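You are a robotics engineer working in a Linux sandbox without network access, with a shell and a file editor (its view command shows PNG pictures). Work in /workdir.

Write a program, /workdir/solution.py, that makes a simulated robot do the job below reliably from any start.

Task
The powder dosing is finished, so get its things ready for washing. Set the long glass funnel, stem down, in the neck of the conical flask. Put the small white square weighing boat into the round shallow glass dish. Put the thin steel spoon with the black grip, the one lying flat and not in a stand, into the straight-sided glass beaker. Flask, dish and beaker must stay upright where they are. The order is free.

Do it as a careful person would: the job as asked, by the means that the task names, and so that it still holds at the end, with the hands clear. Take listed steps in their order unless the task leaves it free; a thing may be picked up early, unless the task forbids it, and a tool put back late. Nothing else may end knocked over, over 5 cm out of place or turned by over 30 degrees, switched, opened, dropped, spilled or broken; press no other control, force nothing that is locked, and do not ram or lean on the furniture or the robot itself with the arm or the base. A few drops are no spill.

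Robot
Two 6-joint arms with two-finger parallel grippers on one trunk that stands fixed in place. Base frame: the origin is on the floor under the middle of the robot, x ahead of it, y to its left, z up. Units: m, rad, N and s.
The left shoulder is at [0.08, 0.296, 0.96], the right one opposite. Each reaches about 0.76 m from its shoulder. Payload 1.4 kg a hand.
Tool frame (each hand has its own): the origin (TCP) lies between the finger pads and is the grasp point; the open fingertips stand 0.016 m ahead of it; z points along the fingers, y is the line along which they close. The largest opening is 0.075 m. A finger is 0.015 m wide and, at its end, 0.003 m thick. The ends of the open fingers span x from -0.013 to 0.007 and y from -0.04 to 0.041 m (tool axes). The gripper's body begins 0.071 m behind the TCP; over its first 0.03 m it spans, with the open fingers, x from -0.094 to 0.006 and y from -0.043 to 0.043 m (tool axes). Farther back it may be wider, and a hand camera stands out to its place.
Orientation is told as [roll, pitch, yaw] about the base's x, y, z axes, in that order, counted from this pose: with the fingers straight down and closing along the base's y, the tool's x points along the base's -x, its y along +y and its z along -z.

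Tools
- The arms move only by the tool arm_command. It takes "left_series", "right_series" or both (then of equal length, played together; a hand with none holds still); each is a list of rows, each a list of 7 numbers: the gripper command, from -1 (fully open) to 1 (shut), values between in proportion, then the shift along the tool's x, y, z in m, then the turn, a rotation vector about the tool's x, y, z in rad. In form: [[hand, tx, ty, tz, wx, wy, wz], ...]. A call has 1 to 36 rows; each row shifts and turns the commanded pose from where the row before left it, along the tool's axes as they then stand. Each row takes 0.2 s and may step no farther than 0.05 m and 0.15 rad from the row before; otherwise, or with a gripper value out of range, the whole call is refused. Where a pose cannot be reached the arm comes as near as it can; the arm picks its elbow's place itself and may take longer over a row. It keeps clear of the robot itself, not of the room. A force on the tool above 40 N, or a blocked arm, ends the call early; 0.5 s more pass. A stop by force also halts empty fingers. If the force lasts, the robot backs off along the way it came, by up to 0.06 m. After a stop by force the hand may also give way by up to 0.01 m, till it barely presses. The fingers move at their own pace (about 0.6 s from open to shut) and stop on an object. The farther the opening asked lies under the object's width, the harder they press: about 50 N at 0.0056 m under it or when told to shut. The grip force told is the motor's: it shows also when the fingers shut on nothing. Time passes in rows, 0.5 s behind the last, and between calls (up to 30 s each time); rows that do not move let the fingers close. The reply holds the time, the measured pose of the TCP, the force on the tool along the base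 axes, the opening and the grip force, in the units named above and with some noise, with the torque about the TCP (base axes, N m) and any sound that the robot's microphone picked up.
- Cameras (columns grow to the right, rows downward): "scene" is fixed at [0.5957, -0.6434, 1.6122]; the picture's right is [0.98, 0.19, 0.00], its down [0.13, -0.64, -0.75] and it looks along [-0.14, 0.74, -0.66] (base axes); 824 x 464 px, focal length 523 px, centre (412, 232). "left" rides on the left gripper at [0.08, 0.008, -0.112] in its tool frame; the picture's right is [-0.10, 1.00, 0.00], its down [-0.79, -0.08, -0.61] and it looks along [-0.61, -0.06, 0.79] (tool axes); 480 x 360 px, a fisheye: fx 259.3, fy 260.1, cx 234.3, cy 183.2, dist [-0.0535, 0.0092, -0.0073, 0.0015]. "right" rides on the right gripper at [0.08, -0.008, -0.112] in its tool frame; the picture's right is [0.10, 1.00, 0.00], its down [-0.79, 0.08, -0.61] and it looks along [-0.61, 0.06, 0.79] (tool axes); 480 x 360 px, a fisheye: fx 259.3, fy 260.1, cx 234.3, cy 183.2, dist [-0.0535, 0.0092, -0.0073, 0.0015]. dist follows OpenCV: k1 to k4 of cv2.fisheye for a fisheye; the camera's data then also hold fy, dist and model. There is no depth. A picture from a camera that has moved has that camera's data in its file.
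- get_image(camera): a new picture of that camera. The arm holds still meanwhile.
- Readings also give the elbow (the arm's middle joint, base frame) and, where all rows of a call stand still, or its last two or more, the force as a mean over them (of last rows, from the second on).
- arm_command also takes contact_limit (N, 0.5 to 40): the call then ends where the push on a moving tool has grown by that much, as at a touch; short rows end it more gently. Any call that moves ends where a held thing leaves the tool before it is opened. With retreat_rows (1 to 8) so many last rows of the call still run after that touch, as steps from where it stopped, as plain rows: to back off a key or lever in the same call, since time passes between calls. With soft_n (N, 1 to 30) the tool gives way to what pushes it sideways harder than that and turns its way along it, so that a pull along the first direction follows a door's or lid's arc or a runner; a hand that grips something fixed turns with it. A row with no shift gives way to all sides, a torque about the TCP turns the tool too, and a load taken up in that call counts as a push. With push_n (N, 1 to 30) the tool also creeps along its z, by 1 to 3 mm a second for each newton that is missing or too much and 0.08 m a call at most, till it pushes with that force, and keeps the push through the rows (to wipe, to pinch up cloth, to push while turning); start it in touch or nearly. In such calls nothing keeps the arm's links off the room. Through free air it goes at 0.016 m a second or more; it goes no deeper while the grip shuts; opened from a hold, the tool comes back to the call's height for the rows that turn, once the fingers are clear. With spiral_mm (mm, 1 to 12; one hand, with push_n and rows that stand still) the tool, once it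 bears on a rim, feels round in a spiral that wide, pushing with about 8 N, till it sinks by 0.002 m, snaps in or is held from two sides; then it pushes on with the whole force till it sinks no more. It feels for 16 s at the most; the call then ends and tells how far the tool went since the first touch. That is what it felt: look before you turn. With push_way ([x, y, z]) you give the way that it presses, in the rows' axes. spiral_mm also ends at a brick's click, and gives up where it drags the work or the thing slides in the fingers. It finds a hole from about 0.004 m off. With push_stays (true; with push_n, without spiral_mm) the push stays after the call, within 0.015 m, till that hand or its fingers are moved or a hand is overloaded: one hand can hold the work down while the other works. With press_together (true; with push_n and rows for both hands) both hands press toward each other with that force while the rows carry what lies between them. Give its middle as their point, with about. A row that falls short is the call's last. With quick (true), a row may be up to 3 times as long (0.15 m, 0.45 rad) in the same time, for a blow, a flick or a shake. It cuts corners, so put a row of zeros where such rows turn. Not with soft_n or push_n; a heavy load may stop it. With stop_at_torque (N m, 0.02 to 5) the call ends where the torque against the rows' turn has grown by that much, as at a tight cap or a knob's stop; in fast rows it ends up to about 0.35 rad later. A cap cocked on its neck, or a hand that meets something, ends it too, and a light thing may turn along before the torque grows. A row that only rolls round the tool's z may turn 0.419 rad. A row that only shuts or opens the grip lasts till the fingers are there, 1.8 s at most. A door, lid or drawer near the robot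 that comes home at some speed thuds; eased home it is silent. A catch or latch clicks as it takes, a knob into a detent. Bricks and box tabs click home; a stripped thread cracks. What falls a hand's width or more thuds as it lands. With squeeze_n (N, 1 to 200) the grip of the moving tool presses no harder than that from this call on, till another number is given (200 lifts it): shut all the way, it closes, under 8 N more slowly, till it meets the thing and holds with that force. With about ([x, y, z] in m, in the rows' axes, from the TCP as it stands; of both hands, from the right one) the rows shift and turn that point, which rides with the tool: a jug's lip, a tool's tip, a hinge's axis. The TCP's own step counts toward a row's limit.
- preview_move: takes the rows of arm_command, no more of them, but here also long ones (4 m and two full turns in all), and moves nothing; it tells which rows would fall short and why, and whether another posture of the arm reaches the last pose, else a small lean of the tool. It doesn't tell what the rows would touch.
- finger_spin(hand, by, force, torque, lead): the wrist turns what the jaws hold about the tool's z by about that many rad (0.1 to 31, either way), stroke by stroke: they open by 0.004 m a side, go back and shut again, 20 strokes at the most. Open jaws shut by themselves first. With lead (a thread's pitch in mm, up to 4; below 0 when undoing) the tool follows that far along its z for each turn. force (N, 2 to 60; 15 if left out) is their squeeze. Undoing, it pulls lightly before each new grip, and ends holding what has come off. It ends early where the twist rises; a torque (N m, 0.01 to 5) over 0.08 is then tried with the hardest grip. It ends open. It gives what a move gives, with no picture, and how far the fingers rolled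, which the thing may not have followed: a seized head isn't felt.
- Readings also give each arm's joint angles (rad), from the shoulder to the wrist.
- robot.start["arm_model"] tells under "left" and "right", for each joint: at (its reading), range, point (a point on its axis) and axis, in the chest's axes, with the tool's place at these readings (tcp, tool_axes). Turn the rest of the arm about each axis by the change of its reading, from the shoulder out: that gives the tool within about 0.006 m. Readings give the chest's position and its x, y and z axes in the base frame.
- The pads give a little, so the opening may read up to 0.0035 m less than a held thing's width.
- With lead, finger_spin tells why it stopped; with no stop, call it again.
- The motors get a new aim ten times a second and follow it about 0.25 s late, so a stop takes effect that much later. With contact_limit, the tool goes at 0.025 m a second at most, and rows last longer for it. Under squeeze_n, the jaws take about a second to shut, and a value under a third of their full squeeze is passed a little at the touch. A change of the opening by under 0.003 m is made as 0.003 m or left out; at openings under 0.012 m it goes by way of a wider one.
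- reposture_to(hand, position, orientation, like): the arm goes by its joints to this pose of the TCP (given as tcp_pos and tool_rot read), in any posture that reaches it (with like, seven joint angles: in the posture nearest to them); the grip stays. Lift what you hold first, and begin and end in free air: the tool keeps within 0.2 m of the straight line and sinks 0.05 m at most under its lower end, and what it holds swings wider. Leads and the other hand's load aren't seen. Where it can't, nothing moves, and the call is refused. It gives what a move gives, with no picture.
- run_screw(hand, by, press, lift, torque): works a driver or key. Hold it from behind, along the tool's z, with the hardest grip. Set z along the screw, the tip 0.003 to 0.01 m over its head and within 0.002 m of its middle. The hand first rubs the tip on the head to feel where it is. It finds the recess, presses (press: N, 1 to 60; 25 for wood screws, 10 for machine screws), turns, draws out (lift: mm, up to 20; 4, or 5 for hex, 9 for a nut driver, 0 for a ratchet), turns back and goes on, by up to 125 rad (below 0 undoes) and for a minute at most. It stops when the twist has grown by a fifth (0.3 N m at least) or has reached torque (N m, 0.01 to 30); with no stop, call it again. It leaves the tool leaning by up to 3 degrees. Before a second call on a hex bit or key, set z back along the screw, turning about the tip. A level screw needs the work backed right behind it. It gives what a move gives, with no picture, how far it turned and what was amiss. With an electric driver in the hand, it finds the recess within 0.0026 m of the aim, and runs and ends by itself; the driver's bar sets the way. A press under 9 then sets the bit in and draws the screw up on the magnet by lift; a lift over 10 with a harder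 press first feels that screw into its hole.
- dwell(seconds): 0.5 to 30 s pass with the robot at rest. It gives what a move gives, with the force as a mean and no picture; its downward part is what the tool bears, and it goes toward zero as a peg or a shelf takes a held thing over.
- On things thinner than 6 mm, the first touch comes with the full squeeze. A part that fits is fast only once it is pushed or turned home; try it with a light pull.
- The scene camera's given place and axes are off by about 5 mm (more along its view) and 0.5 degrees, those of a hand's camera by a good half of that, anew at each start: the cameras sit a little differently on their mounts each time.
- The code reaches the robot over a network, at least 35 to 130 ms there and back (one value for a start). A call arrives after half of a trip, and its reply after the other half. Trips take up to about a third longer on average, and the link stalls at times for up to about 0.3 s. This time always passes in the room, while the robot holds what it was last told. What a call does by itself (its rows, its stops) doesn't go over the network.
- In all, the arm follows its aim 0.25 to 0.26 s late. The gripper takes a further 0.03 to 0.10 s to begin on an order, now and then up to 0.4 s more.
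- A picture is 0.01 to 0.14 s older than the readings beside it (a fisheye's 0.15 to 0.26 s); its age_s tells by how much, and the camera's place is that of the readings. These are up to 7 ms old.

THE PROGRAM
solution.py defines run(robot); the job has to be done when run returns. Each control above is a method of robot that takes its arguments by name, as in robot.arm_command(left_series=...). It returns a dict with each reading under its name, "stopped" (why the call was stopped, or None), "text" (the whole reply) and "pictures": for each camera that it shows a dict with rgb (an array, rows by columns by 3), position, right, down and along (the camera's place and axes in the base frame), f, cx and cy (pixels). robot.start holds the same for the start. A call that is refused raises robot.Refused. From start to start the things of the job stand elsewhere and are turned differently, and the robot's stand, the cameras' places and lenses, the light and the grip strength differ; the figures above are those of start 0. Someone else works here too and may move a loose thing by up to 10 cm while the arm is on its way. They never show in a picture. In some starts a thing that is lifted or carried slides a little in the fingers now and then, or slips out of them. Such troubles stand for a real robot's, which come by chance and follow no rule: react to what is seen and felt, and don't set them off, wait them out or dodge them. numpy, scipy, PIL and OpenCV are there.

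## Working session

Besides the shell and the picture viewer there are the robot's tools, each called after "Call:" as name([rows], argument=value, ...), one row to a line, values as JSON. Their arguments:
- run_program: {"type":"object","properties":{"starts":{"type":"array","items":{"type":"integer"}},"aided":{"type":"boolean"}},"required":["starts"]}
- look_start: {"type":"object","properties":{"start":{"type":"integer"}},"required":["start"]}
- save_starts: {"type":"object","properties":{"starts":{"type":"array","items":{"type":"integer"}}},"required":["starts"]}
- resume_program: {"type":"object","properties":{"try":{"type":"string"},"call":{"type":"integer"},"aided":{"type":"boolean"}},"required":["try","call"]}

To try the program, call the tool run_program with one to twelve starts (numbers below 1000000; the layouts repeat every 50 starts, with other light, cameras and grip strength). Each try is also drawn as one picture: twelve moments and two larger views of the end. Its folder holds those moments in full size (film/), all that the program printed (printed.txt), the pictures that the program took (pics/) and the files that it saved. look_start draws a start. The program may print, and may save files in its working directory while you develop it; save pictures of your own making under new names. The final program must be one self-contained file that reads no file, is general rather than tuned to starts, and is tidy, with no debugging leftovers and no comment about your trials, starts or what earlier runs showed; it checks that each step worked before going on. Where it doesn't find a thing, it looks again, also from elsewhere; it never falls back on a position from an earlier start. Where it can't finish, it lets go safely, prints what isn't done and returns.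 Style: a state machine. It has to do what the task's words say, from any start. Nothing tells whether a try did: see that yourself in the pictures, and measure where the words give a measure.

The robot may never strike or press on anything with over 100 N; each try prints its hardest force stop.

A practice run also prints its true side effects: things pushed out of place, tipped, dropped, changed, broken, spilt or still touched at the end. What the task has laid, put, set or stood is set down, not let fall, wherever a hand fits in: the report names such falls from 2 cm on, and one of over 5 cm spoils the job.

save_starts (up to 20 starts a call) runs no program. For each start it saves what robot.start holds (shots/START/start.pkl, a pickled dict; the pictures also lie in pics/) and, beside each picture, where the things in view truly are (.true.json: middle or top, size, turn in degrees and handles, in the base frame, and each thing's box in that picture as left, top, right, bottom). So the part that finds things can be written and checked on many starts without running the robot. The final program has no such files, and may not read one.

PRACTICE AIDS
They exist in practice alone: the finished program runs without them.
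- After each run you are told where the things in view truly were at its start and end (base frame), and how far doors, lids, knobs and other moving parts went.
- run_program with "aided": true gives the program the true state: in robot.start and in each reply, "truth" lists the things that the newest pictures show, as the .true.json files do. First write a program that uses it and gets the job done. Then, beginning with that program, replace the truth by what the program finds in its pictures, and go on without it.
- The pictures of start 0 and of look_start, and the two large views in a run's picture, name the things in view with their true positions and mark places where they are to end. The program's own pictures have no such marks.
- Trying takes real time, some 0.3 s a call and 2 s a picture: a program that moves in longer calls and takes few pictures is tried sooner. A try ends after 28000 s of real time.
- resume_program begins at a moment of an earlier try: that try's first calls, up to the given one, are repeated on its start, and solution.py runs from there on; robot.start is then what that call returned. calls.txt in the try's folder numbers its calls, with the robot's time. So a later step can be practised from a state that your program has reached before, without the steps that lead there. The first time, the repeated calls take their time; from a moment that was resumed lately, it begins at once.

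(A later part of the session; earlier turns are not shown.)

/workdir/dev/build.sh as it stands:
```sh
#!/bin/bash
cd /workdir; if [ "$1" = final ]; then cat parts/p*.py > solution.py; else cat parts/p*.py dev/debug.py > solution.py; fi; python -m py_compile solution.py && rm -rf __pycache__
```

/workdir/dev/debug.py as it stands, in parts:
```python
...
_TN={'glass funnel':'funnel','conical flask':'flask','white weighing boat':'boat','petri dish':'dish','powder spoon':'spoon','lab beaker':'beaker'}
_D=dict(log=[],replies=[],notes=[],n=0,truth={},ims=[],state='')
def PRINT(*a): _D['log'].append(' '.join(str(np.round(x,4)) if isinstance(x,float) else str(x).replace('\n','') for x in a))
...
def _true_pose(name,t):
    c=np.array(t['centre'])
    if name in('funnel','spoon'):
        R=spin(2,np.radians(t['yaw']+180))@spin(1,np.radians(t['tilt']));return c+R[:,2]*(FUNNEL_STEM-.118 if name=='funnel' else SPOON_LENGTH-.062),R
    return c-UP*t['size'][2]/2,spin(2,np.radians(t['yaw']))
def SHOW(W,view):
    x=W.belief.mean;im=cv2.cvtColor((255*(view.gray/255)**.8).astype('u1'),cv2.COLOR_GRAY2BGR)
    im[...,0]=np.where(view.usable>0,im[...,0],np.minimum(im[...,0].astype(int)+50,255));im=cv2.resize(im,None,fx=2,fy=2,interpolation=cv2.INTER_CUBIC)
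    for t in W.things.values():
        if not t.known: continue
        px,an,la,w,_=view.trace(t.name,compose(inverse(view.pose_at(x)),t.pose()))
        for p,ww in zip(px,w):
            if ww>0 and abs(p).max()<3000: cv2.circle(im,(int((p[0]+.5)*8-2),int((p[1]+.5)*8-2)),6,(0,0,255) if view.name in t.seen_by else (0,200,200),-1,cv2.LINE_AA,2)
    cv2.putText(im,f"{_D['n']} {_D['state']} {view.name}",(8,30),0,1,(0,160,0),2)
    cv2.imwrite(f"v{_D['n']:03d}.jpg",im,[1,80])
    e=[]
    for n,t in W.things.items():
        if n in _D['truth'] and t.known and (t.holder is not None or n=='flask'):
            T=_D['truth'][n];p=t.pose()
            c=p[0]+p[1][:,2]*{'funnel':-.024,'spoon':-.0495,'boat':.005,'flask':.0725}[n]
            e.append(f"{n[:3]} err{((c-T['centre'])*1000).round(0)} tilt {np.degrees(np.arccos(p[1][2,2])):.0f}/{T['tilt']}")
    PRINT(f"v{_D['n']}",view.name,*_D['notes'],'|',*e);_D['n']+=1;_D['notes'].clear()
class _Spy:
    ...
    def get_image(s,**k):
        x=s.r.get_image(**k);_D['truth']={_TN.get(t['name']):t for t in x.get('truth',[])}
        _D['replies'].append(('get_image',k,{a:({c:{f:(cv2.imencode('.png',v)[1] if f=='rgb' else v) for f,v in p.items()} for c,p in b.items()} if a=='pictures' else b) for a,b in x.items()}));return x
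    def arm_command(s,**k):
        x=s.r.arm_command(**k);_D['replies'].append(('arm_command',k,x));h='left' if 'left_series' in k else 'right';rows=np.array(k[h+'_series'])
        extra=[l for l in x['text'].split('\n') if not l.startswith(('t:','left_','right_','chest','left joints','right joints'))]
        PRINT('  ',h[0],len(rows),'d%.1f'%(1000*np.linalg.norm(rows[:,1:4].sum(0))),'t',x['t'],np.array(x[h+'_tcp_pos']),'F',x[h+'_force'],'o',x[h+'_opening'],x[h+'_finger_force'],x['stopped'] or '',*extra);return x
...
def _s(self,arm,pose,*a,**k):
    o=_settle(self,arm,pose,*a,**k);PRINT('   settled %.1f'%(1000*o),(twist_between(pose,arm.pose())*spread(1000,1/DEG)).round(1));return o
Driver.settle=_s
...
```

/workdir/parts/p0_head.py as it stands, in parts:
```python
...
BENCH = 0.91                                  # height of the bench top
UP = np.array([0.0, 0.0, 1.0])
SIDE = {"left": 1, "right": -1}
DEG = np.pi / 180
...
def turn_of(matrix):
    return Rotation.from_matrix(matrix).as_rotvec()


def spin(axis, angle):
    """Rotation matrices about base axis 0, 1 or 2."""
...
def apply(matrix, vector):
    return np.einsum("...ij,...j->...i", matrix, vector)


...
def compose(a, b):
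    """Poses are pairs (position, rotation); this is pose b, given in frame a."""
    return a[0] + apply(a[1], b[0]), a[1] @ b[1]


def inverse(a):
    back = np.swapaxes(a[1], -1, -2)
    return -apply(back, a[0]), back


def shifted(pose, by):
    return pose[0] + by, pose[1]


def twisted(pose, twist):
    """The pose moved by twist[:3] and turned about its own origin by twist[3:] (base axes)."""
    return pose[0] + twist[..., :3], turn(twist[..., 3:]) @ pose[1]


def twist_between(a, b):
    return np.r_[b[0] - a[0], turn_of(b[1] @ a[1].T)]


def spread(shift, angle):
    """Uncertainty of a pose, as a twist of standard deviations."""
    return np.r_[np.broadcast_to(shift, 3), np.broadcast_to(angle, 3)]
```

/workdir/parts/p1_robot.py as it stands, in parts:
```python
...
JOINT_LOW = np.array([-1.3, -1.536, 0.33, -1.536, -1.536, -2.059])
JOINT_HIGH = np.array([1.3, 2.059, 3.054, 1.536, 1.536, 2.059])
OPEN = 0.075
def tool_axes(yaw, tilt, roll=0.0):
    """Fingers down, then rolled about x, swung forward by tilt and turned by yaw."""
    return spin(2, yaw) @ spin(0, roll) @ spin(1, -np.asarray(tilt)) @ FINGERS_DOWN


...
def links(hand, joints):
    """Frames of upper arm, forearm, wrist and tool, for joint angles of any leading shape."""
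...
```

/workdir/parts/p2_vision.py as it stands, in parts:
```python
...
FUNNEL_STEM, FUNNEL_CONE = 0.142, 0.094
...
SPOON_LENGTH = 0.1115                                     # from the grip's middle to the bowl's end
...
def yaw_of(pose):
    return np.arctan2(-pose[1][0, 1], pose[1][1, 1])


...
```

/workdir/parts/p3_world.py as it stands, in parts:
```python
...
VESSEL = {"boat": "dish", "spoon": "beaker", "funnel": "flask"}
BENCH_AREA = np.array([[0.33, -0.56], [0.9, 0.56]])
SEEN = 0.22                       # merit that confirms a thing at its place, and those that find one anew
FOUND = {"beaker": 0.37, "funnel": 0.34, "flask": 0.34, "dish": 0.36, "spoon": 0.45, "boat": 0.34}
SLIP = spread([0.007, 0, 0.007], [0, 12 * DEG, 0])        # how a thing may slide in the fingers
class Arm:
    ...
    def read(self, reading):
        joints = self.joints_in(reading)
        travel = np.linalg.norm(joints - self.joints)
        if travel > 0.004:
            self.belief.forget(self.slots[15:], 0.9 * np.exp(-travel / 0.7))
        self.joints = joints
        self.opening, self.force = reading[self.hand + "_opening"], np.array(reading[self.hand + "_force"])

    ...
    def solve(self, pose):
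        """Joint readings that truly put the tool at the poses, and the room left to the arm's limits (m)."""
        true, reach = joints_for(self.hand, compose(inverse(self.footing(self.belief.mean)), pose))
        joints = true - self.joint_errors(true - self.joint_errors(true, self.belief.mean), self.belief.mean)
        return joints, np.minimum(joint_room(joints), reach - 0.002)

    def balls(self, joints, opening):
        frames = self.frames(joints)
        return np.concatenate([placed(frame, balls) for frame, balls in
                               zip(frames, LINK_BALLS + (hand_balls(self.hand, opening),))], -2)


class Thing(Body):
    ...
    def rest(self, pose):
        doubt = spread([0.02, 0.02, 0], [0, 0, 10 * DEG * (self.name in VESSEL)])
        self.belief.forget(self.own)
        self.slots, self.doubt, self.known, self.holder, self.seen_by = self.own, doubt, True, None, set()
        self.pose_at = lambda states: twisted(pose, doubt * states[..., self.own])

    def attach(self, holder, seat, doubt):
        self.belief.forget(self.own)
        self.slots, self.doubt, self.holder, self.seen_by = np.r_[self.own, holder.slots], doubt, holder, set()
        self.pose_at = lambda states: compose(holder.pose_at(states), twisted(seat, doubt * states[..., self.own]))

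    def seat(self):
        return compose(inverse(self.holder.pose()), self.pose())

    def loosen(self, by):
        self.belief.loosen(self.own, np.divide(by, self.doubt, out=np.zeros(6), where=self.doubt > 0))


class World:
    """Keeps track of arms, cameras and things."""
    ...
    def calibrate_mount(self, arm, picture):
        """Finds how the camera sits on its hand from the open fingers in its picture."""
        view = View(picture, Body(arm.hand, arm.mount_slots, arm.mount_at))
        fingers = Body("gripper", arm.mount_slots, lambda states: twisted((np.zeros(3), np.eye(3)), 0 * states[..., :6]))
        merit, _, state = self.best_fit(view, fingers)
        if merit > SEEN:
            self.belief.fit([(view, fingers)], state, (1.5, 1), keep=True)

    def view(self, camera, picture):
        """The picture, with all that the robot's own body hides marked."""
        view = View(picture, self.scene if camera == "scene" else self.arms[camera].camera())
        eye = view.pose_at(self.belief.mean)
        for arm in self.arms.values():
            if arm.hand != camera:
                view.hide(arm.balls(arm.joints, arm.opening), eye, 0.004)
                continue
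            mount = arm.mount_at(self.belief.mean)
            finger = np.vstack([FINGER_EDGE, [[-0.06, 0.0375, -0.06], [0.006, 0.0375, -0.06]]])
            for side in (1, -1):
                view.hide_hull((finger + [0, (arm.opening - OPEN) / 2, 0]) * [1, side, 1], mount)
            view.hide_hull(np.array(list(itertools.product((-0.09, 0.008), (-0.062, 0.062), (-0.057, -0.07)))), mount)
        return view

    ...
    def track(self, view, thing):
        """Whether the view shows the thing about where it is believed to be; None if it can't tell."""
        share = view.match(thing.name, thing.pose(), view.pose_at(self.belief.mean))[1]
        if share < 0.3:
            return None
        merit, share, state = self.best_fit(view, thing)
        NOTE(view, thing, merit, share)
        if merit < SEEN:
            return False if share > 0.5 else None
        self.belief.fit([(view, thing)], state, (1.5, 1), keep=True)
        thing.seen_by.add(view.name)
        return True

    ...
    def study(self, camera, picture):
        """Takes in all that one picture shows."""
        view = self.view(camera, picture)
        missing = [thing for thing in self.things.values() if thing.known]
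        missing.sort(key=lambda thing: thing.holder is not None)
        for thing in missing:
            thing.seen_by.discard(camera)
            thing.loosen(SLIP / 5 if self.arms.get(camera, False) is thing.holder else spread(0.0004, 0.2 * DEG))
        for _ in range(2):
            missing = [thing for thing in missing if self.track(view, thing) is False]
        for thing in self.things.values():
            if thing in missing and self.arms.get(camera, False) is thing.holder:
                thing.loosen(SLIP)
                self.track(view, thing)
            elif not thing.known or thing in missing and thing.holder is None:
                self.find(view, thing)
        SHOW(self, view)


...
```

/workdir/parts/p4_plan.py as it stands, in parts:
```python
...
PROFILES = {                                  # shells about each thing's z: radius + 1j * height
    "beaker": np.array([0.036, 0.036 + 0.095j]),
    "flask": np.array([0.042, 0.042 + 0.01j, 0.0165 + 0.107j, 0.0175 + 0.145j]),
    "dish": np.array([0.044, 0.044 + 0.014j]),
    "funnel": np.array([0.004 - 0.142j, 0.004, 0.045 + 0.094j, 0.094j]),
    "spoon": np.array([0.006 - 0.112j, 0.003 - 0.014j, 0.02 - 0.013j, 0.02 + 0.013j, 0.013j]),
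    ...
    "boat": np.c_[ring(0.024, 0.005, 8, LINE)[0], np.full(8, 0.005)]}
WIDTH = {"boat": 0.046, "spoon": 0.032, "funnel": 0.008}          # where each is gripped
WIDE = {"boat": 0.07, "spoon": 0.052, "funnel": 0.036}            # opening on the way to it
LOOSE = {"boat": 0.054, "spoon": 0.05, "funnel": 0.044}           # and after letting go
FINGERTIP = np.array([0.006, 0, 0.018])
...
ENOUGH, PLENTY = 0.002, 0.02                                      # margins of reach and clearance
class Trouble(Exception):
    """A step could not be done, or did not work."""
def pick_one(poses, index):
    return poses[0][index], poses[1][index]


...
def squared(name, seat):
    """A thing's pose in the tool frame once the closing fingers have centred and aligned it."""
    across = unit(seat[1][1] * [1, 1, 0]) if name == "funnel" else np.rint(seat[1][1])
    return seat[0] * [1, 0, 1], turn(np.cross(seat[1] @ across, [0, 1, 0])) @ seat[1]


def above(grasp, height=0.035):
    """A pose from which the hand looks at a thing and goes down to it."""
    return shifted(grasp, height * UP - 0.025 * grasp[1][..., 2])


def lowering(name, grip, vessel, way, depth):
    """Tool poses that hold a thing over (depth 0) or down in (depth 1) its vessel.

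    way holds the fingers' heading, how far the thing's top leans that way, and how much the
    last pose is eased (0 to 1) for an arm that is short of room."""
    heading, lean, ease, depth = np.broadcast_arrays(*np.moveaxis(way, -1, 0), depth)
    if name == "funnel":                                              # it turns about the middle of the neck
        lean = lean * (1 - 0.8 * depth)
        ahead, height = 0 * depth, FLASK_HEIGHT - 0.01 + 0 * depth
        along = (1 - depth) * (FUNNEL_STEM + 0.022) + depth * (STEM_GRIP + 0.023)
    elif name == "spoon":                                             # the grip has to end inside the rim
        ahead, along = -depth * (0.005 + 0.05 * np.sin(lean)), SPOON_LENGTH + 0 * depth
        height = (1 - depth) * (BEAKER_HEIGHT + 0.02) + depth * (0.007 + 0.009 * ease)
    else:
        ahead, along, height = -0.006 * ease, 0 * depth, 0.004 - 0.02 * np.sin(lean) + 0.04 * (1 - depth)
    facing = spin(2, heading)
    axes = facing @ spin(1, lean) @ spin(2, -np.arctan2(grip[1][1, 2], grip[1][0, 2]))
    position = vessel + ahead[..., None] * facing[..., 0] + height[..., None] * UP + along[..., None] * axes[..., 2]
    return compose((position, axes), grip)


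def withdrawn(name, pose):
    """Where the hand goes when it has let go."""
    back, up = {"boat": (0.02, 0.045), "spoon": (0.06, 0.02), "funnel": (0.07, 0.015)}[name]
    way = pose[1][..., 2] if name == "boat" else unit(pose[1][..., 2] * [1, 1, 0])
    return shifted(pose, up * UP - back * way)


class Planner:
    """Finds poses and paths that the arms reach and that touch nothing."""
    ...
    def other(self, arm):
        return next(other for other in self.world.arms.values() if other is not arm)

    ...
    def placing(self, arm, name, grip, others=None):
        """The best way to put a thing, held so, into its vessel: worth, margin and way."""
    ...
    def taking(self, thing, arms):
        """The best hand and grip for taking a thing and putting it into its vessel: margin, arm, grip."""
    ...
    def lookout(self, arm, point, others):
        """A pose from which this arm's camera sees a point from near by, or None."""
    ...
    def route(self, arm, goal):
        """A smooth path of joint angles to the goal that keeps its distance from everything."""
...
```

View /workdir/runs/005_start8/film.png

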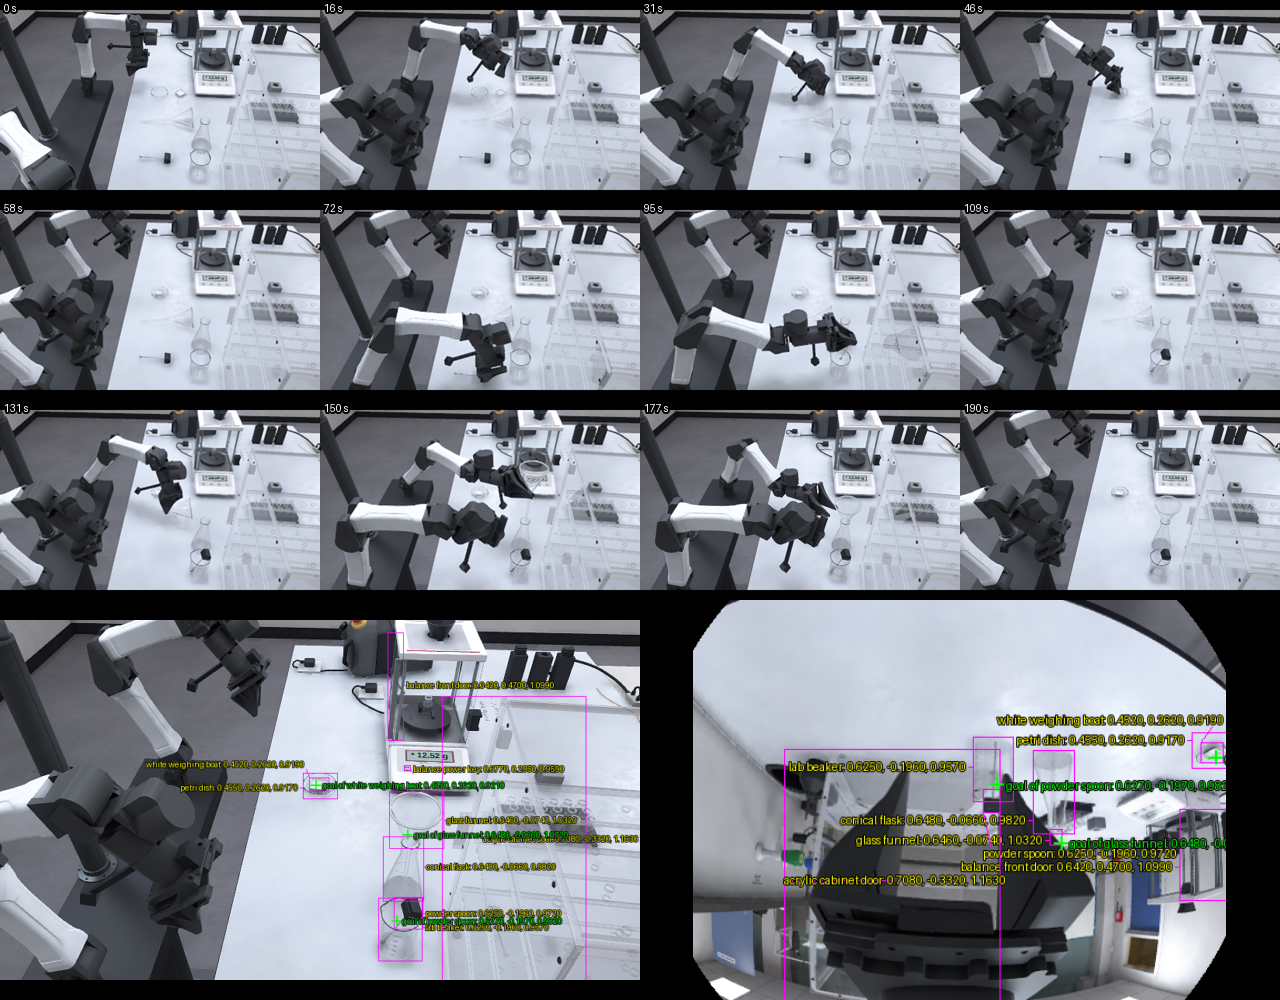

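```bash
cd /workdir && cp -r parts parts_v1 && python - <<'E'
import re
def sub(f,a,b):
    s=open(f).read(); assert s.count(a)==1,(f,a,s.count(a)); open(f,'w').write(s.replace(a,b))
f='parts/p3_world.py'
sub(f,'''SEEN = 0.22                       # merit that confirms a thing at its place, and those that find one anew
FOUND = {''','''# The merit of an outline that confirms a thing at its place, and the merit that finds it anew.
SEEN = {"beaker": 0.22, "funnel": 0.22, "flask": 0.22, "dish": 0.27, "spoon": 0.35, "boat": 0.22, "gripper": 0.22}
FOUND = {''')
sub(f,'''        if merit > SEEN:
''','''        if merit > SEEN["gripper"]:
''')
sub(f,'''        if merit < SEEN:
''','''        if merit < SEEN[thing.name]:
''')
sub(f,'''itertools.product((-0.09, 0.008), (-0.062, 0.062), (-0.057, -0.07))''','''itertools.product((-0.09, 0.008), (-0.052, 0.052), (-0.061, -0.07))''')
sub(f,'''            thing.loosen(SLIP / 5 if self.arms.get(camera, False) is thing.holder else spread(0.0004, 0.2 * DEG))
''','''            thing.loosen(spread(0.0004, 0.2 * DEG))
''')
sub(f,'''            if thing in missing and self.arms.get(camera, False) is thing.holder:
''','''            if thing in missing and isinstance(thing.holder, Arm):
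''')
sub(f,'''    def seat(self):
''','''    def lose(self):
        self.known, self.holder, self.seen_by = False, None, set()

    def seat(self):
''')
f='parts/p4_plan.py'
sub(f,'"funnel": 0.008}          # where','"funnel": 0.0095}         # where')
sub(f,'''LOOSE = {"boat": 0.054, "spoon": 0.05, "funnel": 0.044}           #''','''LOOSE = {"boat": 0.054, "spoon": 0.05, "funnel": 0.05}            #''')
sub(f,'depth * (0.007 + 0.009 * ease)','depth * (0.008 + 0.008 * ease)')
sub(f,'0.004 - 0.02 * np.sin(lean) + 0.04 * (1 - depth)','0.0075 - 0.02 * np.sin(lean) + 0.04 * (1 - depth)')
E
cat > parts/p5_task.py <<'E'
# ------------------------------------------------------------------------------------ moving

class Driver:
    """Moves the arms to true poses and takes the pictures."""

    def __init__(self, robot, world, planner):
        self.robot, self.world, self.planner = robot, world, planner

    def look(self, *cameras):
        for camera in cameras:
            self.world.study(camera, self.robot.get_image(camera=camera)["pictures"][camera])

    def send(self, arm, steps, **options):
        rows = [[float(arm.grip), *map(float, step)] for step in steps]
        reply = self.robot.arm_command(**{arm.hand + "_series": rows}, **options)
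        for each in self.world.arms.values():
            each.read(reply)
        for thing in self.world.things.values():
            if thing.holder is arm:
                thing.loosen(SLIP * min(len(rows) / 80, 0.3))
        if reply["stopped"]:
            raise Trouble(f"the {arm.hand} arm stopped: {reply['stopped']}")

    def follow(self, arm, path, pace=1.0, rest=1):
        """Runs along a path of joint angles, easing in and out, and rests for some rows."""
        def steps_along(joints):
            poses = links(arm.hand, joints)[3]
            shift, axes = compose(inverse(pick_one(poses, slice(-1))), pick_one(poses, slice(1, None)))
            return np.hstack([shift, turn_of(axes)])

        effort = np.linalg.norm(steps_along(path).reshape(-1, 2, 3), axis=-1) / [0.028, 0.085]
        progress = np.r_[0, np.cumsum(effort.max(1) + 1e-9)]
        share = np.linspace(0, 1, int(1.3 * progress[-1] / pace) + 2)
        times = (share - 0.6 * np.sin(2 * np.pi * share) / (2 * np.pi)) * progress[-1]
        steps = steps_along(np.stack([np.interp(times, progress, angles) for angles in path.T], -1))
        steps = np.vstack([steps, np.zeros((rest, 6))])
        for part in np.array_split(steps, (len(steps) - 1) // 36 + 1):
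            self.send(arm, part)

    def travel(self, arm, pose, pace=1.0):
        """Goes to a pose by any free path."""
        joints, room = arm.solve(pose)
        if room < -0.003:
            raise Trouble(f"the {arm.hand} arm does not reach")
        self.follow(arm, self.planner.route(arm, joints), pace, 2)

    def glide(self, arm, pose, pace=0.4):
        """Goes straight to a pose near by."""
        share = np.linspace(0, 1, 9)[:, None]
        path = arm.solve(twisted(arm.pose(), share * twist_between(arm.pose(), pose)))[0]
        self.follow(arm, np.clip(path + (1 - share) * (arm.joints - path[0]), JOINT_LOW, JOINT_HIGH), pace, 3)

    def settle(self, arm, pose, point=np.zeros(3), within=0.0015):
        """Glides to a pose till a point that rides with the tool is there; returns how far off it stays."""
        for attempt in range(4):
            off = apply(arm.pose()[1] - pose[1], point) + arm.pose()[0] - pose[0]
            askew = np.linalg.norm(twist_between(arm.pose(), pose)[3:])
            if attempt == 3 or np.linalg.norm(off / within) < 1 and askew < 1.5 * DEG:
                return off
            self.glide(arm, pose)

    def open_to(self, arm, opening):
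        arm.grip = 1 - 2 * opening / OPEN
        self.send(arm, np.zeros((2, 6)))

    def shut(self, arm, force):
        arm.grip = 1.0
        self.send(arm, np.zeros((8, 6)), squeeze_n=force)

    def park(self, arm):
        """Takes an empty hand out of the way and opens it."""
        pose = np.array([0.3, 0.3 * SIDE[arm.hand], 1.12]), tool_axes(0.0, 35 * DEG)
        if np.linalg.norm(arm.pose()[0] - pose[0]) > 0.04:
            self.travel(arm, pose)
        if arm.grip > -1:
            self.open_to(arm, OPEN)


# ----------------------------------------------------------------------------- state machine

SQUEEZE = {"boat": 7, "spoon": 25, "funnel": 25}
LOW_END = {"boat": 0.0, "spoon": SPOON_LENGTH, "funnel": FUNNEL_STEM}
VIEWPOINTS = ((0.40, 0.30, 1.09, 0, 25), (0.46, 0.15, 1.11, -20, 30), (0.46, 0.05, 1.11, -30, 38),
              (0.36, 0.38, 1.08, 15, 20), (0.34, 0.12, 1.07, -25, 15))        # x, y, z, yaw, tilt of the left hand
TRIES, SETBACKS = 8, 20                                                       # for each thing; in all


class State(enum.Enum):
    RAISE = "lift the hands over the bench"
    SURVEY = "find all things"
    CHOOSE = "pick the next thing, the hand and the grip"
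    APPROACH = "bring the hand over the thing"
    GRASP = "take hold of it"
    LIFT = "lift it and see how it sits in the fingers"
    CARRY = "bring it over its vessel"
    ALIGN = "line it up with the vessel's mouth"
    LOWER = "lower it in"
    RELEASE = "let go and draw back"
    CHECK = "see that it is in"
    RECOVER = "get clear after a step that failed"
    PUT_BACK = "lay a thing down again where it was"
    FINISH = "park the hands and check the whole job"
    DONE = "nothing more to do"


def differs(a, b, shift, angle):
    twist = twist_between(a, b)
    return np.linalg.norm(twist[:3]) > shift or np.linalg.norm(twist[3:]) > angle


class Task:
    """Each state is a method of the same name that returns the next state."""

    def __init__(self, robot):
        self.robot, self.world = robot, World(robot)
        self.planner = Planner(self.world)
        self.driver = Driver(robot, self.world, self.planner)
        self.done, self.failures = set(), []
        self.grasps, self.carries = dict.fromkeys(VESSEL, 0), dict.fromkeys(VESSEL, 0)
        self.thing = self.vessel = self.arm = self.helper = self.grip = self.way = self.taken_at = None

    def run(self):
        state = State.RAISE
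        while state is not State.DONE:
            try:
                STEP_NOTE(self, state)
                state = getattr(self, "do_" + state.name.lower())()
            except (Trouble, self.robot.Refused) as trouble:
                print(f"Could not {state.value}: {trouble}")
                PRINT("TROUBLE", trouble)
                self.failures.append(state)
                state = State.RECOVER if len(self.failures) < SETBACKS + 5 else State.DONE
        for name in VESSEL:
            print(f"The {name} is {'' if name in self.done else 'NOT '}in the {VESSEL[name]}.")

    # What the states share.

    def see_at_rest(self, thing, *cameras):
        """Looks till the thing shows where it showed before; returns whether it did."""
        misses = 0
        for _ in range(10):
            before = thing.pose()
            thing.seen_by.clear()
            self.driver.look(*cameras)
            misses += not thing.seen_by
            if thing.seen_by and not differs(before, thing.pose(), 0.005, 4 * DEG) or misses == 2:
                break
        return bool(thing.seen_by)

    def holding(self):
        width = WIDTH[self.thing.name]
        return self.arm.grip == 1 and 0.75 * width - 0.003 < self.arm.opening < width + 0.006

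    def see_load(self, *cameras):
        if not self.holding():
            raise Trouble(f"the {self.thing.name} has left the fingers")
        self.thing.seen_by.clear()
        self.driver.look(*cameras)

    def grasp_pose(self):
        return compose(self.thing.pose(), self.grip)

    def lowered(self, depth):
        return lowering(self.thing.name, inverse(self.thing.seat()), self.vessel.pose()[0], self.way, depth)

    def low_end(self):
        """The held thing's lower end, in the tool frame."""
        return compose(self.thing.seat(), (-LOW_END[self.thing.name] * UP, np.eye(3)))[0]

    def is_in(self, thing):
        """Whether the newest pictures show a thing with its lower end on its vessel's floor."""
        vessel = self.world.things[VESSEL[thing.name]]
        end = compose(thing.pose(), (-LOW_END[thing.name] * UP, np.eye(3)))[0] - vessel.pose()[0]
        return bool(thing.seen_by) and end[2] < 0.018 and np.hypot(*end[:2]) < (0.02 if thing.name == "boat" else 0.038)

    def post_helper(self):
        """Brings the free hand to where it sees the vessel's mouth from the side."""
        arm, last = self.arm, self.lowered(1)
        postures = [arm.joints] + [arm.solve(pose)[0] for pose in (last, withdrawn(self.thing.name, last))]
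        mouth = self.vessel.pose()[0] + (PROFILES[self.vessel.name][-1].imag + 0.02) * UP
        pose = self.planner.lookout(self.helper, mouth, np.vstack(arm.balls(np.array(postures), OPEN)))
        if pose is not None:
            self.driver.travel(self.helper, pose)

    # The states.

    def do_raise(self):
        pictures = self.robot.start["pictures"]
        self.world.study("scene", pictures["scene"])
        for arm in self.world.arms.values():
            self.world.calibrate_mount(arm, pictures[arm.hand])
            position = arm.pose()[0]
            if position[2] < 1.0:
                self.driver.glide(arm, shifted(arm.pose(), (1.0 - position[2]) * UP), 1.0)
            high = [(np.array([0.3, 0.3 * SIDE[arm.hand], z]), tool_axes(0.0, tilt * DEG))
                    for z, tilt in ((1.05, 15), (1.12, 35))]
            self.driver.follow(arm, np.vstack([np.linspace(a, b, 8) for a, b in itertools.pairwise(
                [arm.joints] + [arm.solve(pose)[0] for pose in high])]))
        return State.SURVEY

    def do_survey(self):
        self.driver.look("scene", *SIDE)
        for (x, y, z, yaw, tilt), arm in itertools.product(VIEWPOINTS, self.world.arms.values()):
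            if all(thing.known for thing in self.world.things.values()):
                break
            side = SIDE[arm.hand]
            pose = np.array([x, y * side, z]), tool_axes(yaw * side * DEG, tilt * DEG)
            self.driver.park(self.planner.other(arm))
            if self.planner.margin(arm, pose, OPEN) > 0.01:
                self.driver.travel(arm, pose)
                self.driver.look(arm.hand, "scene")
        return State.CHOOSE

    def do_choose(self):
        for name in VESSEL:
            thing, vessel = self.world.things[name], self.world.things[VESSEL[name]]
            if name in self.done or self.grasps[name] >= TRIES or not (thing.known and vessel.known):
                continue
            margin, arm, grip = self.planner.taking(thing, self.world.arms.values())
            PRINT(name, margin, arm and arm.hand)
            if margin > -ENOUGH and len(self.failures) < SETBACKS:
                self.grasps[name] += 1
                self.thing, self.vessel, self.grip = thing, vessel, grip
                self.arm, self.helper = arm, self.planner.other(arm)
                return State.APPROACH
        return State.FINISH

    def do_approach(self):
        arm, thing, wide = self.arm, self.thing, WIDE[self.thing.name]
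        self.driver.park(self.helper)
        planned = thing.pose()
        for height in (0.09, 0.035):
            pose = above(self.grasp_pose(), height)
            if height > 0.05 and self.planner.margin(arm, pose, wide) < 0.01:
                continue
            opening = OPEN if self.planner.margin(arm, pose, OPEN) > 0.015 else wide
            if abs(opening - arm.opening) > 0.004:
                self.driver.open_to(arm, opening)
            self.driver.travel(arm, pose)
            if not self.see_at_rest(thing, "scene", arm.hand):
                thing.lose()
                raise Trouble(f"the {thing.name} is not there")
            if differs(planned, thing.pose(), 0.02, 8 * DEG):
                return State.CHOOSE
        return State.GRASP

    def do_grasp(self):
        arm, thing = self.arm, self.thing
        if self.planner.margin(arm, self.grasp_pose(), WIDE[thing.name], work=(thing.name,)) < -2 * ENOUGH:
            return State.CHOOSE
        self.driver.open_to(arm, WIDE[thing.name])
        self.driver.settle(arm, above(self.grasp_pose()), within=0.004)
        self.driver.glide(arm, shifted(self.grasp_pose(), 0.004 * UP))
        if not self.see_at_rest(thing, arm.hand) or differs(self.grasp_pose(), arm.pose(), 0.015, 10 * DEG):
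            raise Trouble(f"the {thing.name} is not between the fingers")
        self.driver.settle(arm, self.grasp_pose(), FINGERTIP)
        self.driver.shut(arm, SQUEEZE[thing.name])
        if not self.holding():
            raise Trouble(f"the fingers did not close on the {thing.name}")
        self.taken_at = thing.pose()
        thing.attach(arm, squared(thing.name, compose(inverse(arm.pose()), thing.pose())),
                     spread([0.002, 0.0008, 0.002], np.array([1.5, 2, 1.5]) * DEG))
        return State.LIFT

    def do_lift(self):
        self.driver.glide(self.arm, above(self.arm.pose(), 0.03))
        self.see_load(self.arm.hand)
        return State.CARRY

    def do_carry(self):
        name = self.thing.name
        self.driver.park(self.helper)
        _, margin, self.way = self.planner.placing(self.arm, name, inverse(self.thing.seat()))
        PRINT(margin, self.way)
        self.carries[name] += 1
        if margin < -ENOUGH or self.carries[name] > TRIES or len(self.failures) >= SETBACKS:
            return State.PUT_BACK
        high = [shifted(self.lowered(0), rise * UP) for rise in (0.025, 0.01)]
        self.driver.travel(self.arm, high[0] if self.arm.solve(high[0])[1] > 0.003 else high[1], 0.8)
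        return State.ALIGN

    def do_align(self):
        arm, thing, vessel = self.arm, self.thing, self.vessel
        planned, cameras = vessel.pose(), [arm.hand, "scene"]
        self.see_load()
        if thing.name == "funnel" or not self.see_at_rest(vessel, *cameras):
            self.post_helper()
            cameras = [self.helper.hand, "scene"]
            if not self.see_at_rest(vessel, *cameras):
                raise Trouble(f"the {vessel.name} is not there")
        if not thing.seen_by:
            raise Trouble(f"the {thing.name} does not show in the fingers")
        if differs(planned, vessel.pose(), 0.02, np.pi):
            return State.CARRY
        for _ in range(3):
            aim = self.lowered(0)
            off = self.driver.settle(arm, aim, self.low_end(), np.array([0.002, 0.002, 0.006]))
            if thing.name == "funnel":
                self.see_load(*cameras)
            if np.hypot(*off[:2]) < 0.004 and not differs(aim, self.lowered(0), 0.004, 2 * DEG):
                return State.LOWER
        raise Trouble(f"the {thing.name} does not come to rest over the {vessel.name}")

    def do_lower(self):
        arm, name = self.arm, self.thing.name
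        for depth in {"boat": (0.85,), "spoon": (0.4, 0.85), "funnel": (0.2, 0.55, 0.9)}[name]:
            self.driver.glide(arm, self.lowered(depth))
            self.see_load(self.helper.hand if name == "funnel" else arm.hand)
        self.driver.settle(arm, self.lowered(1), self.low_end(), np.array([0.002, 0.002, 0.003]))
        return State.RELEASE

    def do_release(self):
        arm, thing, name = self.arm, self.thing, self.thing.name
        seat = compose(inverse(self.vessel.pose()), thing.pose())
        if name == "funnel":
            seat, doubt = ((FUNNEL_STEM + 0.004) * UP, np.eye(3)), spread([0.006, 0.006, 0.003], [4 * DEG, 4 * DEG, 0])
        elif name == "spoon":
            doubt = spread([0.008, 0.008, 0.006], [6 * DEG, 6 * DEG, 12 * DEG])
        else:
            seat = np.r_[seat[0][:2], 0.004], spin(2, yaw_of(seat))
            doubt = spread([0.005, 0.005, 0.001], [0, 0, 6 * DEG])
        thing.attach(self.vessel, seat, doubt)
        for opening in (0.013, 0.017, 0.021, 0.025, 0.029) if name == "funnel" else ():
            self.driver.open_to(arm, opening)              # the cone sinks between the fingers step by step
        self.driver.open_to(arm, LOOSE[name])
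        self.driver.glide(arm, withdrawn(name, arm.pose()))
        return State.CHECK

    def do_check(self):
        thing = self.thing
        self.driver.look(self.arm.hand, "scene", self.helper.hand)
        if not self.is_in(thing):
            self.driver.park(self.helper)
            self.driver.park(self.arm)
            thing.loosen(thing.doubt)
            self.driver.look("scene", *SIDE)
        PRINT(thing.seen_by, thing.seat()[0])
        if not self.is_in(thing):
            thing.lose()
            raise Trouble(f"the {thing.name} does not show in the {self.vessel.name}")
        self.done.add(thing.name)
        return State.CHOOSE

    def do_put_back(self):
        arm, thing = self.arm, self.thing
        pose = compose(shifted(self.taken_at, 0.002 * UP), inverse(thing.seat()))
        pose = shifted(pose, max(BENCH + 0.001 - compose(pose, (FINGERTIP, np.eye(3)))[0][2], 0) * UP)
        self.driver.travel(arm, above(pose), 0.8)
        self.driver.settle(arm, pose, within=0.003)
        self.driver.open_to(arm, WIDE[thing.name])
        thing.rest(self.taken_at)
        self.driver.glide(arm, above(arm.pose()))
        return State.SURVEY

    def do_recover(self):
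        arm, thing, failed = self.arm, self.thing, self.failures[-1]
        if arm is not None and thing.holder is arm:
            if self.holding():
                if failed is State.LOWER:
                    self.driver.glide(arm, shifted(self.lowered(0), 0.01 * UP))
                return State.CARRY
            if failed is State.LOWER:
                return State.RELEASE
            thing.lose()
        if failed in (State.GRASP, State.LIFT, State.PUT_BACK):
            self.driver.open_to(arm, WIDE[thing.name])
            self.driver.glide(arm, above(arm.pose()))
        for each in sorted(self.world.arms.values(), key=lambda each: each is arm):
            self.driver.park(each)
        return State.SURVEY if len(self.failures) < SETBACKS else State.FINISH

    def do_finish(self):
        for arm in sorted(self.world.arms.values(), key=lambda arm: arm is self.arm):
            self.driver.park(arm)
        self.driver.look("scene", *SIDE)
        for name in sorted(self.done):
            if not self.is_in(self.world.things[name]):
                self.done.remove(name)
                self.world.things[name].lose()
                raise Trouble(f"the {name} no longer shows in the {VESSEL[name]}")
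        return State.DONE


def run(robot):
    Task(robot).run()


def PRINT(*a): pass
def STEP_NOTE(*a): pass
E
python - <<'E'
s=open('/workdir/dev/debug.py').read()
a=s.index("    e=[]");b=s.index("    PRINT(f\"v{_D['n']}\"")
s=s[:a]+'''    e=[];T=_D['truth'];_D['last'].update(T);L=_D['last']
    for n,t in W.things.items():
        if n in VESSEL and n in T and t.known and isinstance(t.holder,Arm) and VESSEL[n] in L:
            tp=_true_pose(n,T[n]);tv=_true_pose(VESSEL[n],L[VESSEL[n]])[0];p=t.pose();v=W.things[VESSEL[n]].pose()[0]
            true=tp[0]-LOW_END[n]*tp[1][:,2]-tv;bel=p[0]-LOW_END[n]*p[1][:,2]-v
            e.append(f"{n[:3]} tip{(true*1000).round(0)} err{((bel-true)*1000).round(0)} tilt {np.degrees(np.arccos(min(1,p[1][2,2]))):.0f}/{T[n]['tilt']}")
'''+s[b:]
s=s.replace("state='')","state='',last={})").replace("PRINT('   settled %.1f'%(1000*o),(twist_between(pose,arm.pose())*spread(1000,1/DEG)).round(1))","PRINT('   settled',(1000*o).round(1),(twist_between(pose,arm.pose())[3:]/DEG).round(1))")
open('/workdir/dev/debug.py','w').write(s)
E
dev/build.sh
```

```text
(no output)
```

Call:
run_program(starts=[0,1,2,3,4,5], aided=true)

```text
start 0: the program ran to its end; ended at 474 s after 279 calls; force stops 0; side effects: dish was pushed out of place; picture: runs/006_start0/film.png
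truly, at the start (base frame, m): glass funnel middle [0.545, 0.1, 0.934], turned 180.0 degrees; conical flask middle [0.707, -0.013, 0.982], turned 78.0 degrees; white weighing boat middle [0.462, 0.361, 0.915], turned 11.0 degrees; petri dish middle [0.53, 0.272, 0.917], turned -176.0 degrees; powder spoon middle [0.51, -0.1, 0.924], turned -179.0 degrees; lab beaker middle [0.586, -0.249, 0.957], turned 84.0 degrees; balance power key middle [0.727, 0.345, 0.959], slid to -0.0 (shut 0.0, open 0.002)
truly, at the end (base frame, m): glass funnel middle [0.714, -0.013, 1.032], turned 147.0 degrees; conical flask middle [0.706, -0.015, 0.982], turned 78.0 degrees; white weighing boat middle [0.466, 0.055, 0.915], turned 35.0 degrees; petri dish middle [0.523, 0.222, 0.917], turned 131.0 degrees; powder spoon middle [0.584, -0.248, 0.972], turned -126.0 degrees; lab beaker middle [0.586, -0.249, 0.957], turned 84.0 degrees; balance front door middle [0.692, 0.52, 1.099], slid to 0.0 (shut 0.0, open 0.16)
truly, parts that move: balance power key slides from 0 (shut) to 2 (open) mm: -0 at the start, -0 to -0 on the way, -0 at the end; balance front door slides from 0 (shut) to 160 (open) mm: 0 at the start, 0 to 0 on the way, 0 at the end; balance tare key slides from 0 (shut) to 2 (open) mm: -0 at the start, -0 to -0 on the way, -0 at the end; balance calibrate key slides from 0 (shut) to 2 (open) mm: -0 at the start, -0 to -0 on the way, -0 at the end; weighing pan slides from 0 (shut) to 3 (open) mm: 0 at the start, 0 to 0 on the way, 0 at the end; balance print key slides from 0 (shut) to 2 (open) mm: -0 at the start, -0 to -0 on the way, -0 at the end; balance far door slides from 0 (shut) to 160 (open) mm: 0 at the start, 0 to 0 on the way, 0 at the end; acrylic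 cabinet door turns from 0 (shut) to 100 (open) degrees: 0 at the start, 0 to 0 on the way, 0 at the end
Could not bring it over its vessel: the left arm stopped: stopped in row 7 (left hand): the held thing left the tool; the commanded pose is now the measured one
Could not line it up with the vessel's mouth: the dish is not there
Could not line it up with the vessel's mouth: the boat has left the fingers
Could not take hold of it: the boat is not between the fingers
Could not take hold of it: the boat is not between the fingers
Could not take hold of it: the boat is not between the fingers
Could not take hold of it: the boat is not between the fingers
Could not bring it over its vessel: the left arm stopped: stopped in row 15 (left hand): the held thing left the tool; the commanded pose is now the measured one
Could not take hold of it: the boat is not between the fingers
The boat is NOT in the dish.
The spoon is in the beaker.
The funnel is in the flask.

start 1: the program ran to its end; ended at 205 s after 115 calls; force stops 0; side effects: none; picture: runs/006_start1/film.png
truly, at the start (base frame, m): glass funnel middle [0.495, 0.05, 0.934], turned 180.0 degrees; conical flask middle [0.704, -0.015, 0.982], turned -172.0 degrees; white weighing boat middle [0.519, 0.387, 0.915], turned 156.0 degrees; petri dish middle [0.485, 0.261, 0.917], turned -15.0 degrees; powder spoon middle [0.46, -0.15, 0.924], turned -179.0 degrees; lab beaker middle [0.574, -0.067, 0.957], turned 83.0 degrees; balance power key middle [0.677, 0.295, 0.959], slid to -0.0 (shut 0.0, open 0.002); balance front door middle [0.642, 0.47, 1.099], slid to 0.0 (shut 0.0, open 0.16); balance tare key middle [0.717, 0.295, 0.959], slid to -0.0 (shut 0.0, open 0.002)
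truly, at the end (base frame, m): glass funnel middle [0.705, -0.012, 1.032], turned 155.0 degrees; conical flask middle [0.702, -0.017, 0.982], turned -172.0 degrees; white weighing boat middle [0.485, 0.26, 0.919], turned 174.0 degrees; petri dish middle [0.485, 0.261, 0.917], turned -15.0 degrees; powder spoon middle [0.572, -0.065, 0.972], turned -157.0 degrees; lab beaker middle [0.574, -0.067, 0.957], turned 83.0 degrees; balance front door middle [0.642, 0.47, 1.099], slid to 0.0 (shut 0.0, open 0.16); acrylic cabinet door middle [0.708, -0.332, 1.163], turned to 0.0 degrees (shut 0.0, open 100.0); balance power key middle [0.677, 0.295, 0.959], slid to -0.0 (shut 0.0, open 0.002)
truly, parts that move: balance power key slides from 0 (shut) to 2 (open) mm: -0 at the start, -0 to -0 on the way, -0 at the end; balance front door slides from 0 (shut) to 160 (open) mm: 0 at the start, 0 to 0 on the way, 0 at the end; balance tare key slides from 0 (shut) to 2 (open) mm: -0 at the start, -0 to -0 on the way, -0 at the end; acrylic cabinet door turns from 0 (shut) to 100 (open) degrees: 0 at the start, 0 to 0 on the way, 0 at the end; weighing pan slides from 0 (shut) to 3 (open) mm: 0 at the start, 0 to 0 on the way, 0 at the end; balance calibrate key slides from 0 (shut) to 2 (open) mm: -0 at the start, -0 to -0 on the way, -0 at the end; balance print key slides from 0 (shut) to 2 (open) mm: -0 at the start, -0 to -0 on the way, -0 at the end; balance far door slides from 0 (shut) to 160 (open) mm: 0 at the start, 0 to 0 on the way, 0 at the end
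The boat is in the dish.
The spoon is in the beaker.
The funnel is in the flask.

start 2: the program ran to its end; ended at 221 s after 122 calls; force stops 0; side effects: none; picture: runs/006_start2/film.png
truly, at the start (base frame, m): glass funnel middle [0.495, 0.05, 0.934], turned 180.0 degrees; conical flask middle [0.692, 0.004, 0.982], turned 153.0 degrees; white weighing boat middle [0.46, 0.15, 0.915], turned 159.0 degrees; petri dish middle [0.538, 0.296, 0.917], turned -113.0 degrees; powder spoon middle [0.46, -0.15, 0.924], turned -179.0 degrees; lab beaker middle [0.587, -0.273, 0.957], turned 167.0 degrees; balance power key middle [0.677, 0.295, 0.959], slid to -0.0 (shut 0.0, open 0.002); balance front door middle [0.642, 0.47, 1.099], slid to 0.0 (shut 0.0, open 0.16)
truly, at the end (base frame, m): glass funnel middle [0.692, -0.001, 1.032], turned 154.0 degrees; conical flask middle [0.692, 0.005, 0.982], turned 153.0 degrees; white weighing boat middle [0.542, 0.296, 0.919], turned -179.0 degrees; petri dish middle [0.538, 0.296, 0.917], turned -113.0 degrees; powder spoon middle [0.575, -0.278, 0.977], turned -135.0 degrees; lab beaker middle [0.571, -0.287, 0.957], turned 163.0 degrees; balance front door middle [0.642, 0.47, 1.099], slid to 0.0 (shut 0.0, open 0.16); acrylic cabinet door middle [0.708, -0.332, 1.163], turned to 0.0 degrees (shut 0.0, open 100.0)
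truly, parts that move: balance power key slides from 0 (shut) to 2 (open) mm: -0 at the start, -0 to -0 on the way, -0 at the end; balance front door slides from 0 (shut) to 160 (open) mm: 0 at the start, 0 to 0 on the way, 0 at the end; acrylic cabinet door turns from 0 (shut) to 100 (open) degrees: 0 at the start, 0 to 0 on the way, 0 at the end; weighing pan slides from 0 (shut) to 3 (open) mm: 0 at the start, 0 to 0 on the way, 0 at the end; balance tare key slides from 0 (shut) to 2 (open) mm: -0 at the start, -0 to -0 on the way, -0 at the end; balance calibrate key slides from 0 (shut) to 2 (open) mm: -0 at the start, -0 to -0 on the way, -0 at the end; balance far door slides from 0 (shut) to 160 (open) mm: 0 at the start, 0 to 0 on the way, 0 at the end; lower acrylic tray slides from 0 (shut) to 170 (open) mm: 0 at the start, 0 to 0 on the way, 0 at the end
The boat is in the dish.
The spoon is in the beaker.
The funnel is in the flask.

start 3: the program ran to its end; ended at 273 s after 162 calls; force stops 0; side effects: none; picture: runs/006_start3/film.png
truly, at the start (base frame, m): glass funnel middle [0.495, 0.05, 0.934], turned 180.0 degrees; conical flask middle [0.5, -0.064, 0.982], turned -112.0 degrees; white weighing boat middle [0.529, 0.286, 0.915], turned 119.0 degrees; petri dish middle [0.635, 0.18, 0.917], turned -3.0 degrees; powder spoon middle [0.46, -0.15, 0.924], turned -179.0 degrees; lab beaker middle [0.637, -0.122, 0.957], turned 150.0 degrees; balance power key middle [0.677, 0.295, 0.959], slid to -0.0 (shut 0.0, open 0.002); balance front door middle [0.642, 0.47, 1.099], slid to 0.0 (shut 0.0, open 0.16); balance tare key middle [0.717, 0.295, 0.959], slid to -0.0 (shut 0.0, open 0.002)
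truly, at the end (base frame, m): glass funnel middle [0.499, -0.058, 1.032], turned 143.0 degrees; conical flask middle [0.5, -0.063, 0.982], turned -112.0 degrees; white weighing boat middle [0.638, 0.18, 0.919], turned 79.0 degrees; petri dish middle [0.637, 0.18, 0.917], turned -3.0 degrees; powder spoon middle [0.631, -0.125, 0.972], turned -160.0 degrees; lab beaker middle [0.633, -0.123, 0.957], turned 150.0 degrees; balance front door middle [0.642, 0.47, 1.099], slid to 0.0 (shut 0.0, open 0.16); acrylic cabinet door middle [0.708, -0.332, 1.163], turned to 0.0 degrees (shut 0.0, open 100.0); balance power key middle [0.677, 0.295, 0.959], slid to -0.0 (shut 0.0, open 0.002)
truly, parts that move: balance power key slides from 0 (shut) to 2 (open) mm: -0 at the start, -0 to -0 on the way, -0 at the end; balance front door slides from 0 (shut) to 160 (open) mm: 0 at the start, 0 to 0 on the way, 0 at the end; balance tare key slides from 0 (shut) to 2 (open) mm: -0 at the start, -0 to -0 on the way, -0 at the end; acrylic cabinet door turns from 0 (shut) to 100 (open) degrees: 0 at the start, 0 to 0 on the way, 0 at the end; balance calibrate key slides from 0 (shut) to 2 (open) mm: -0 at the start, -0 to -0 on the way, -0 at the end; balance print key slides from 0 (shut) to 2 (open) mm: -0 at the start, -0 to -0 on the way, -0 at the end; weighing pan slides from 0 (shut) to 3 (open) mm: 0 at the start, 0 to 0 on the way, 0 at the end; balance far door slides from 0 (shut) to 160 (open) mm: 0 at the start, 0 to 0 on the way, 0 at the end
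Could not take hold of it: the boat is not between the fingers
Could not take hold of it: the boat is not between the fingers
Could not take hold of it: the funnel is not between the fingers
The boat is in the dish.
The spoon is in the beaker.
The funnel is in the flask.

start 4: the program ran to its end; ended at 239 s after 137 calls; force stops 0; side effects: none; picture: runs/006_start4/film.png
truly, at the start (base frame, m): glass funnel middle [0.545, 0.1, 0.934], turned 180.0 degrees; conical flask middle [0.672, -0.106, 0.982], turned -145.0 degrees; white weighing boat middle [0.493, 0.347, 0.915], turned 37.0 degrees; petri dish middle [0.581, 0.229, 0.917], turned 118.0 degrees; powder spoon middle [0.51, -0.1, 0.924], turned -179.0 degrees; lab beaker middle [0.558, -0.241, 0.957], turned -52.0 degrees; balance power key middle [0.727, 0.345, 0.959], slid to -0.0 (shut 0.0, open 0.002)
truly, at the end (base frame, m): glass funnel middle [0.669, -0.111, 1.029], turned 131.0 degrees; conical flask middle [0.669, -0.111, 0.982], turned -146.0 degrees; white weighing boat middle [0.568, 0.229, 0.919], turned -11.0 degrees; petri dish middle [0.567, 0.231, 0.917], turned 116.0 degrees; powder spoon middle [0.557, -0.243, 0.972], turned -172.0 degrees; lab beaker middle [0.558, -0.241, 0.957], turned -52.0 degrees; balance front door middle [0.692, 0.52, 1.099], slid to 0.0 (shut 0.0, open 0.16); balance power key middle [0.727, 0.345, 0.959], slid to -0.0 (shut 0.0, open 0.002)
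truly, parts that move: balance power key slides from 0 (shut) to 2 (open) mm: -0 at the start, -0 to -0 on the way, -0 at the end; balance front door slides from 0 (shut) to 160 (open) mm: 0 at the start, 0 to 0 on the way, 0 at the end; weighing pan slides from 0 (shut) to 3 (open) mm: 0 at the start, 0 to 0 on the way, 0 at the end; balance far door slides from 0 (shut) to 160 (open) mm: 0 at the start, 0 to 0 on the way, 0 at the end; balance tare key slides from 0 (shut) to 2 (open) mm: -0 at the start, -0 to -0 on the way, -0 at the end; balance calibrate key slides from 0 (shut) to 2 (open) mm: -0 at the start, -0 to -0 on the way, -0 at the end; acrylic cabinet door turns from 0 (shut) to 100 (open) degrees: 0 at the start, 0 to 0 on the way, 0 at the end; lower acrylic tray slides from 0 (shut) to 170 (open) mm: 0 at the start, 0 to 0 on the way, 0 at the end
Could not take hold of it: the boat is not between the fingers
Could not line it up with the vessel's mouth: the boat does not show in the fingers
The boat is in the dish.
The spoon is in the beaker.
The funnel is in the flask.

start 5: the program ran to its end; ended at 260 s after 151 calls; force stops 0; side effects: none; picture: runs/006_start5/film.png
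truly, at the start (base frame, m): glass funnel middle [0.545, 0.0, 0.934], turned 180.0 degrees; conical flask middle [0.734, -0.078, 0.982], turned 175.0 degrees; white weighing boat middle [0.443, 0.298, 0.915], turned 75.0 degrees; petri dish middle [0.589, 0.157, 0.917], turned -68.0 degrees; powder spoon middle [0.51, -0.2, 0.924], turned -179.0 degrees; lab beaker middle [0.621, -0.314, 0.957], turned -29.0 degrees; balance power key middle [0.727, 0.245, 0.959], slid to -0.0 (shut 0.0, open 0.002)
truly, at the end (base frame, m): glass funnel middle [0.733, -0.076, 1.032], turned 154.0 degrees; conical flask middle [0.734, -0.079, 0.982], turned 176.0 degrees; white weighing boat middle [0.589, 0.155, 0.919], turned 74.0 degrees; petri dish middle [0.589, 0.157, 0.917], turned -68.0 degrees; powder spoon middle [0.622, -0.313, 0.972], turned 151.0 degrees; lab beaker middle [0.621, -0.314, 0.957], turned -29.0 degrees; balance front door middle [0.692, 0.42, 1.099], slid to 0.0 (shut 0.0, open 0.16)
truly, parts that move: balance power key slides from 0 (shut) to 2 (open) mm: -0 at the start, -0 to -0 on the way, -0 at the end; balance front door slides from 0 (shut) to 160 (open) mm: 0 at the start, 0 to 0 on the way, 0 at the end; weighing pan slides from 0 (shut) to 3 (open) mm: 0 at the start, 0 to 0 on the way, 0 at the end; balance far door slides from 0 (shut) to 160 (open) mm: 0 at the start, 0 to 0 on the way, 0 at the end; balance tare key slides from 0 (shut) to 2 (open) mm: -0 at the start, -0 to -0 on the way, -0 at the end; balance calibrate key slides from 0 (shut) to 2 (open) mm: -0 at the start, -0 to -0 on the way, -0 at the end; acrylic cabinet door turns from 0 (shut) to 100 (open) degrees: 0 at the start, 0 to 0 on the way, 0 at the end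; lower acrylic tray slides from 0 (shut) to 170 (open) mm: 0 at the start, 0 to 0 on the way, 0 at the end
Could not take hold of it: the boat is not between the fingers
Could not bring it over its vessel: the left arm stopped: stopped in row 5 (left hand): the held thing left the tool; the commanded pose is now the measured one
Could not line it up with the vessel's mouth: the boat has left the fingers
The boat is in the dish.
The spoon is in the beaker.
The funnel is in the flask.
```

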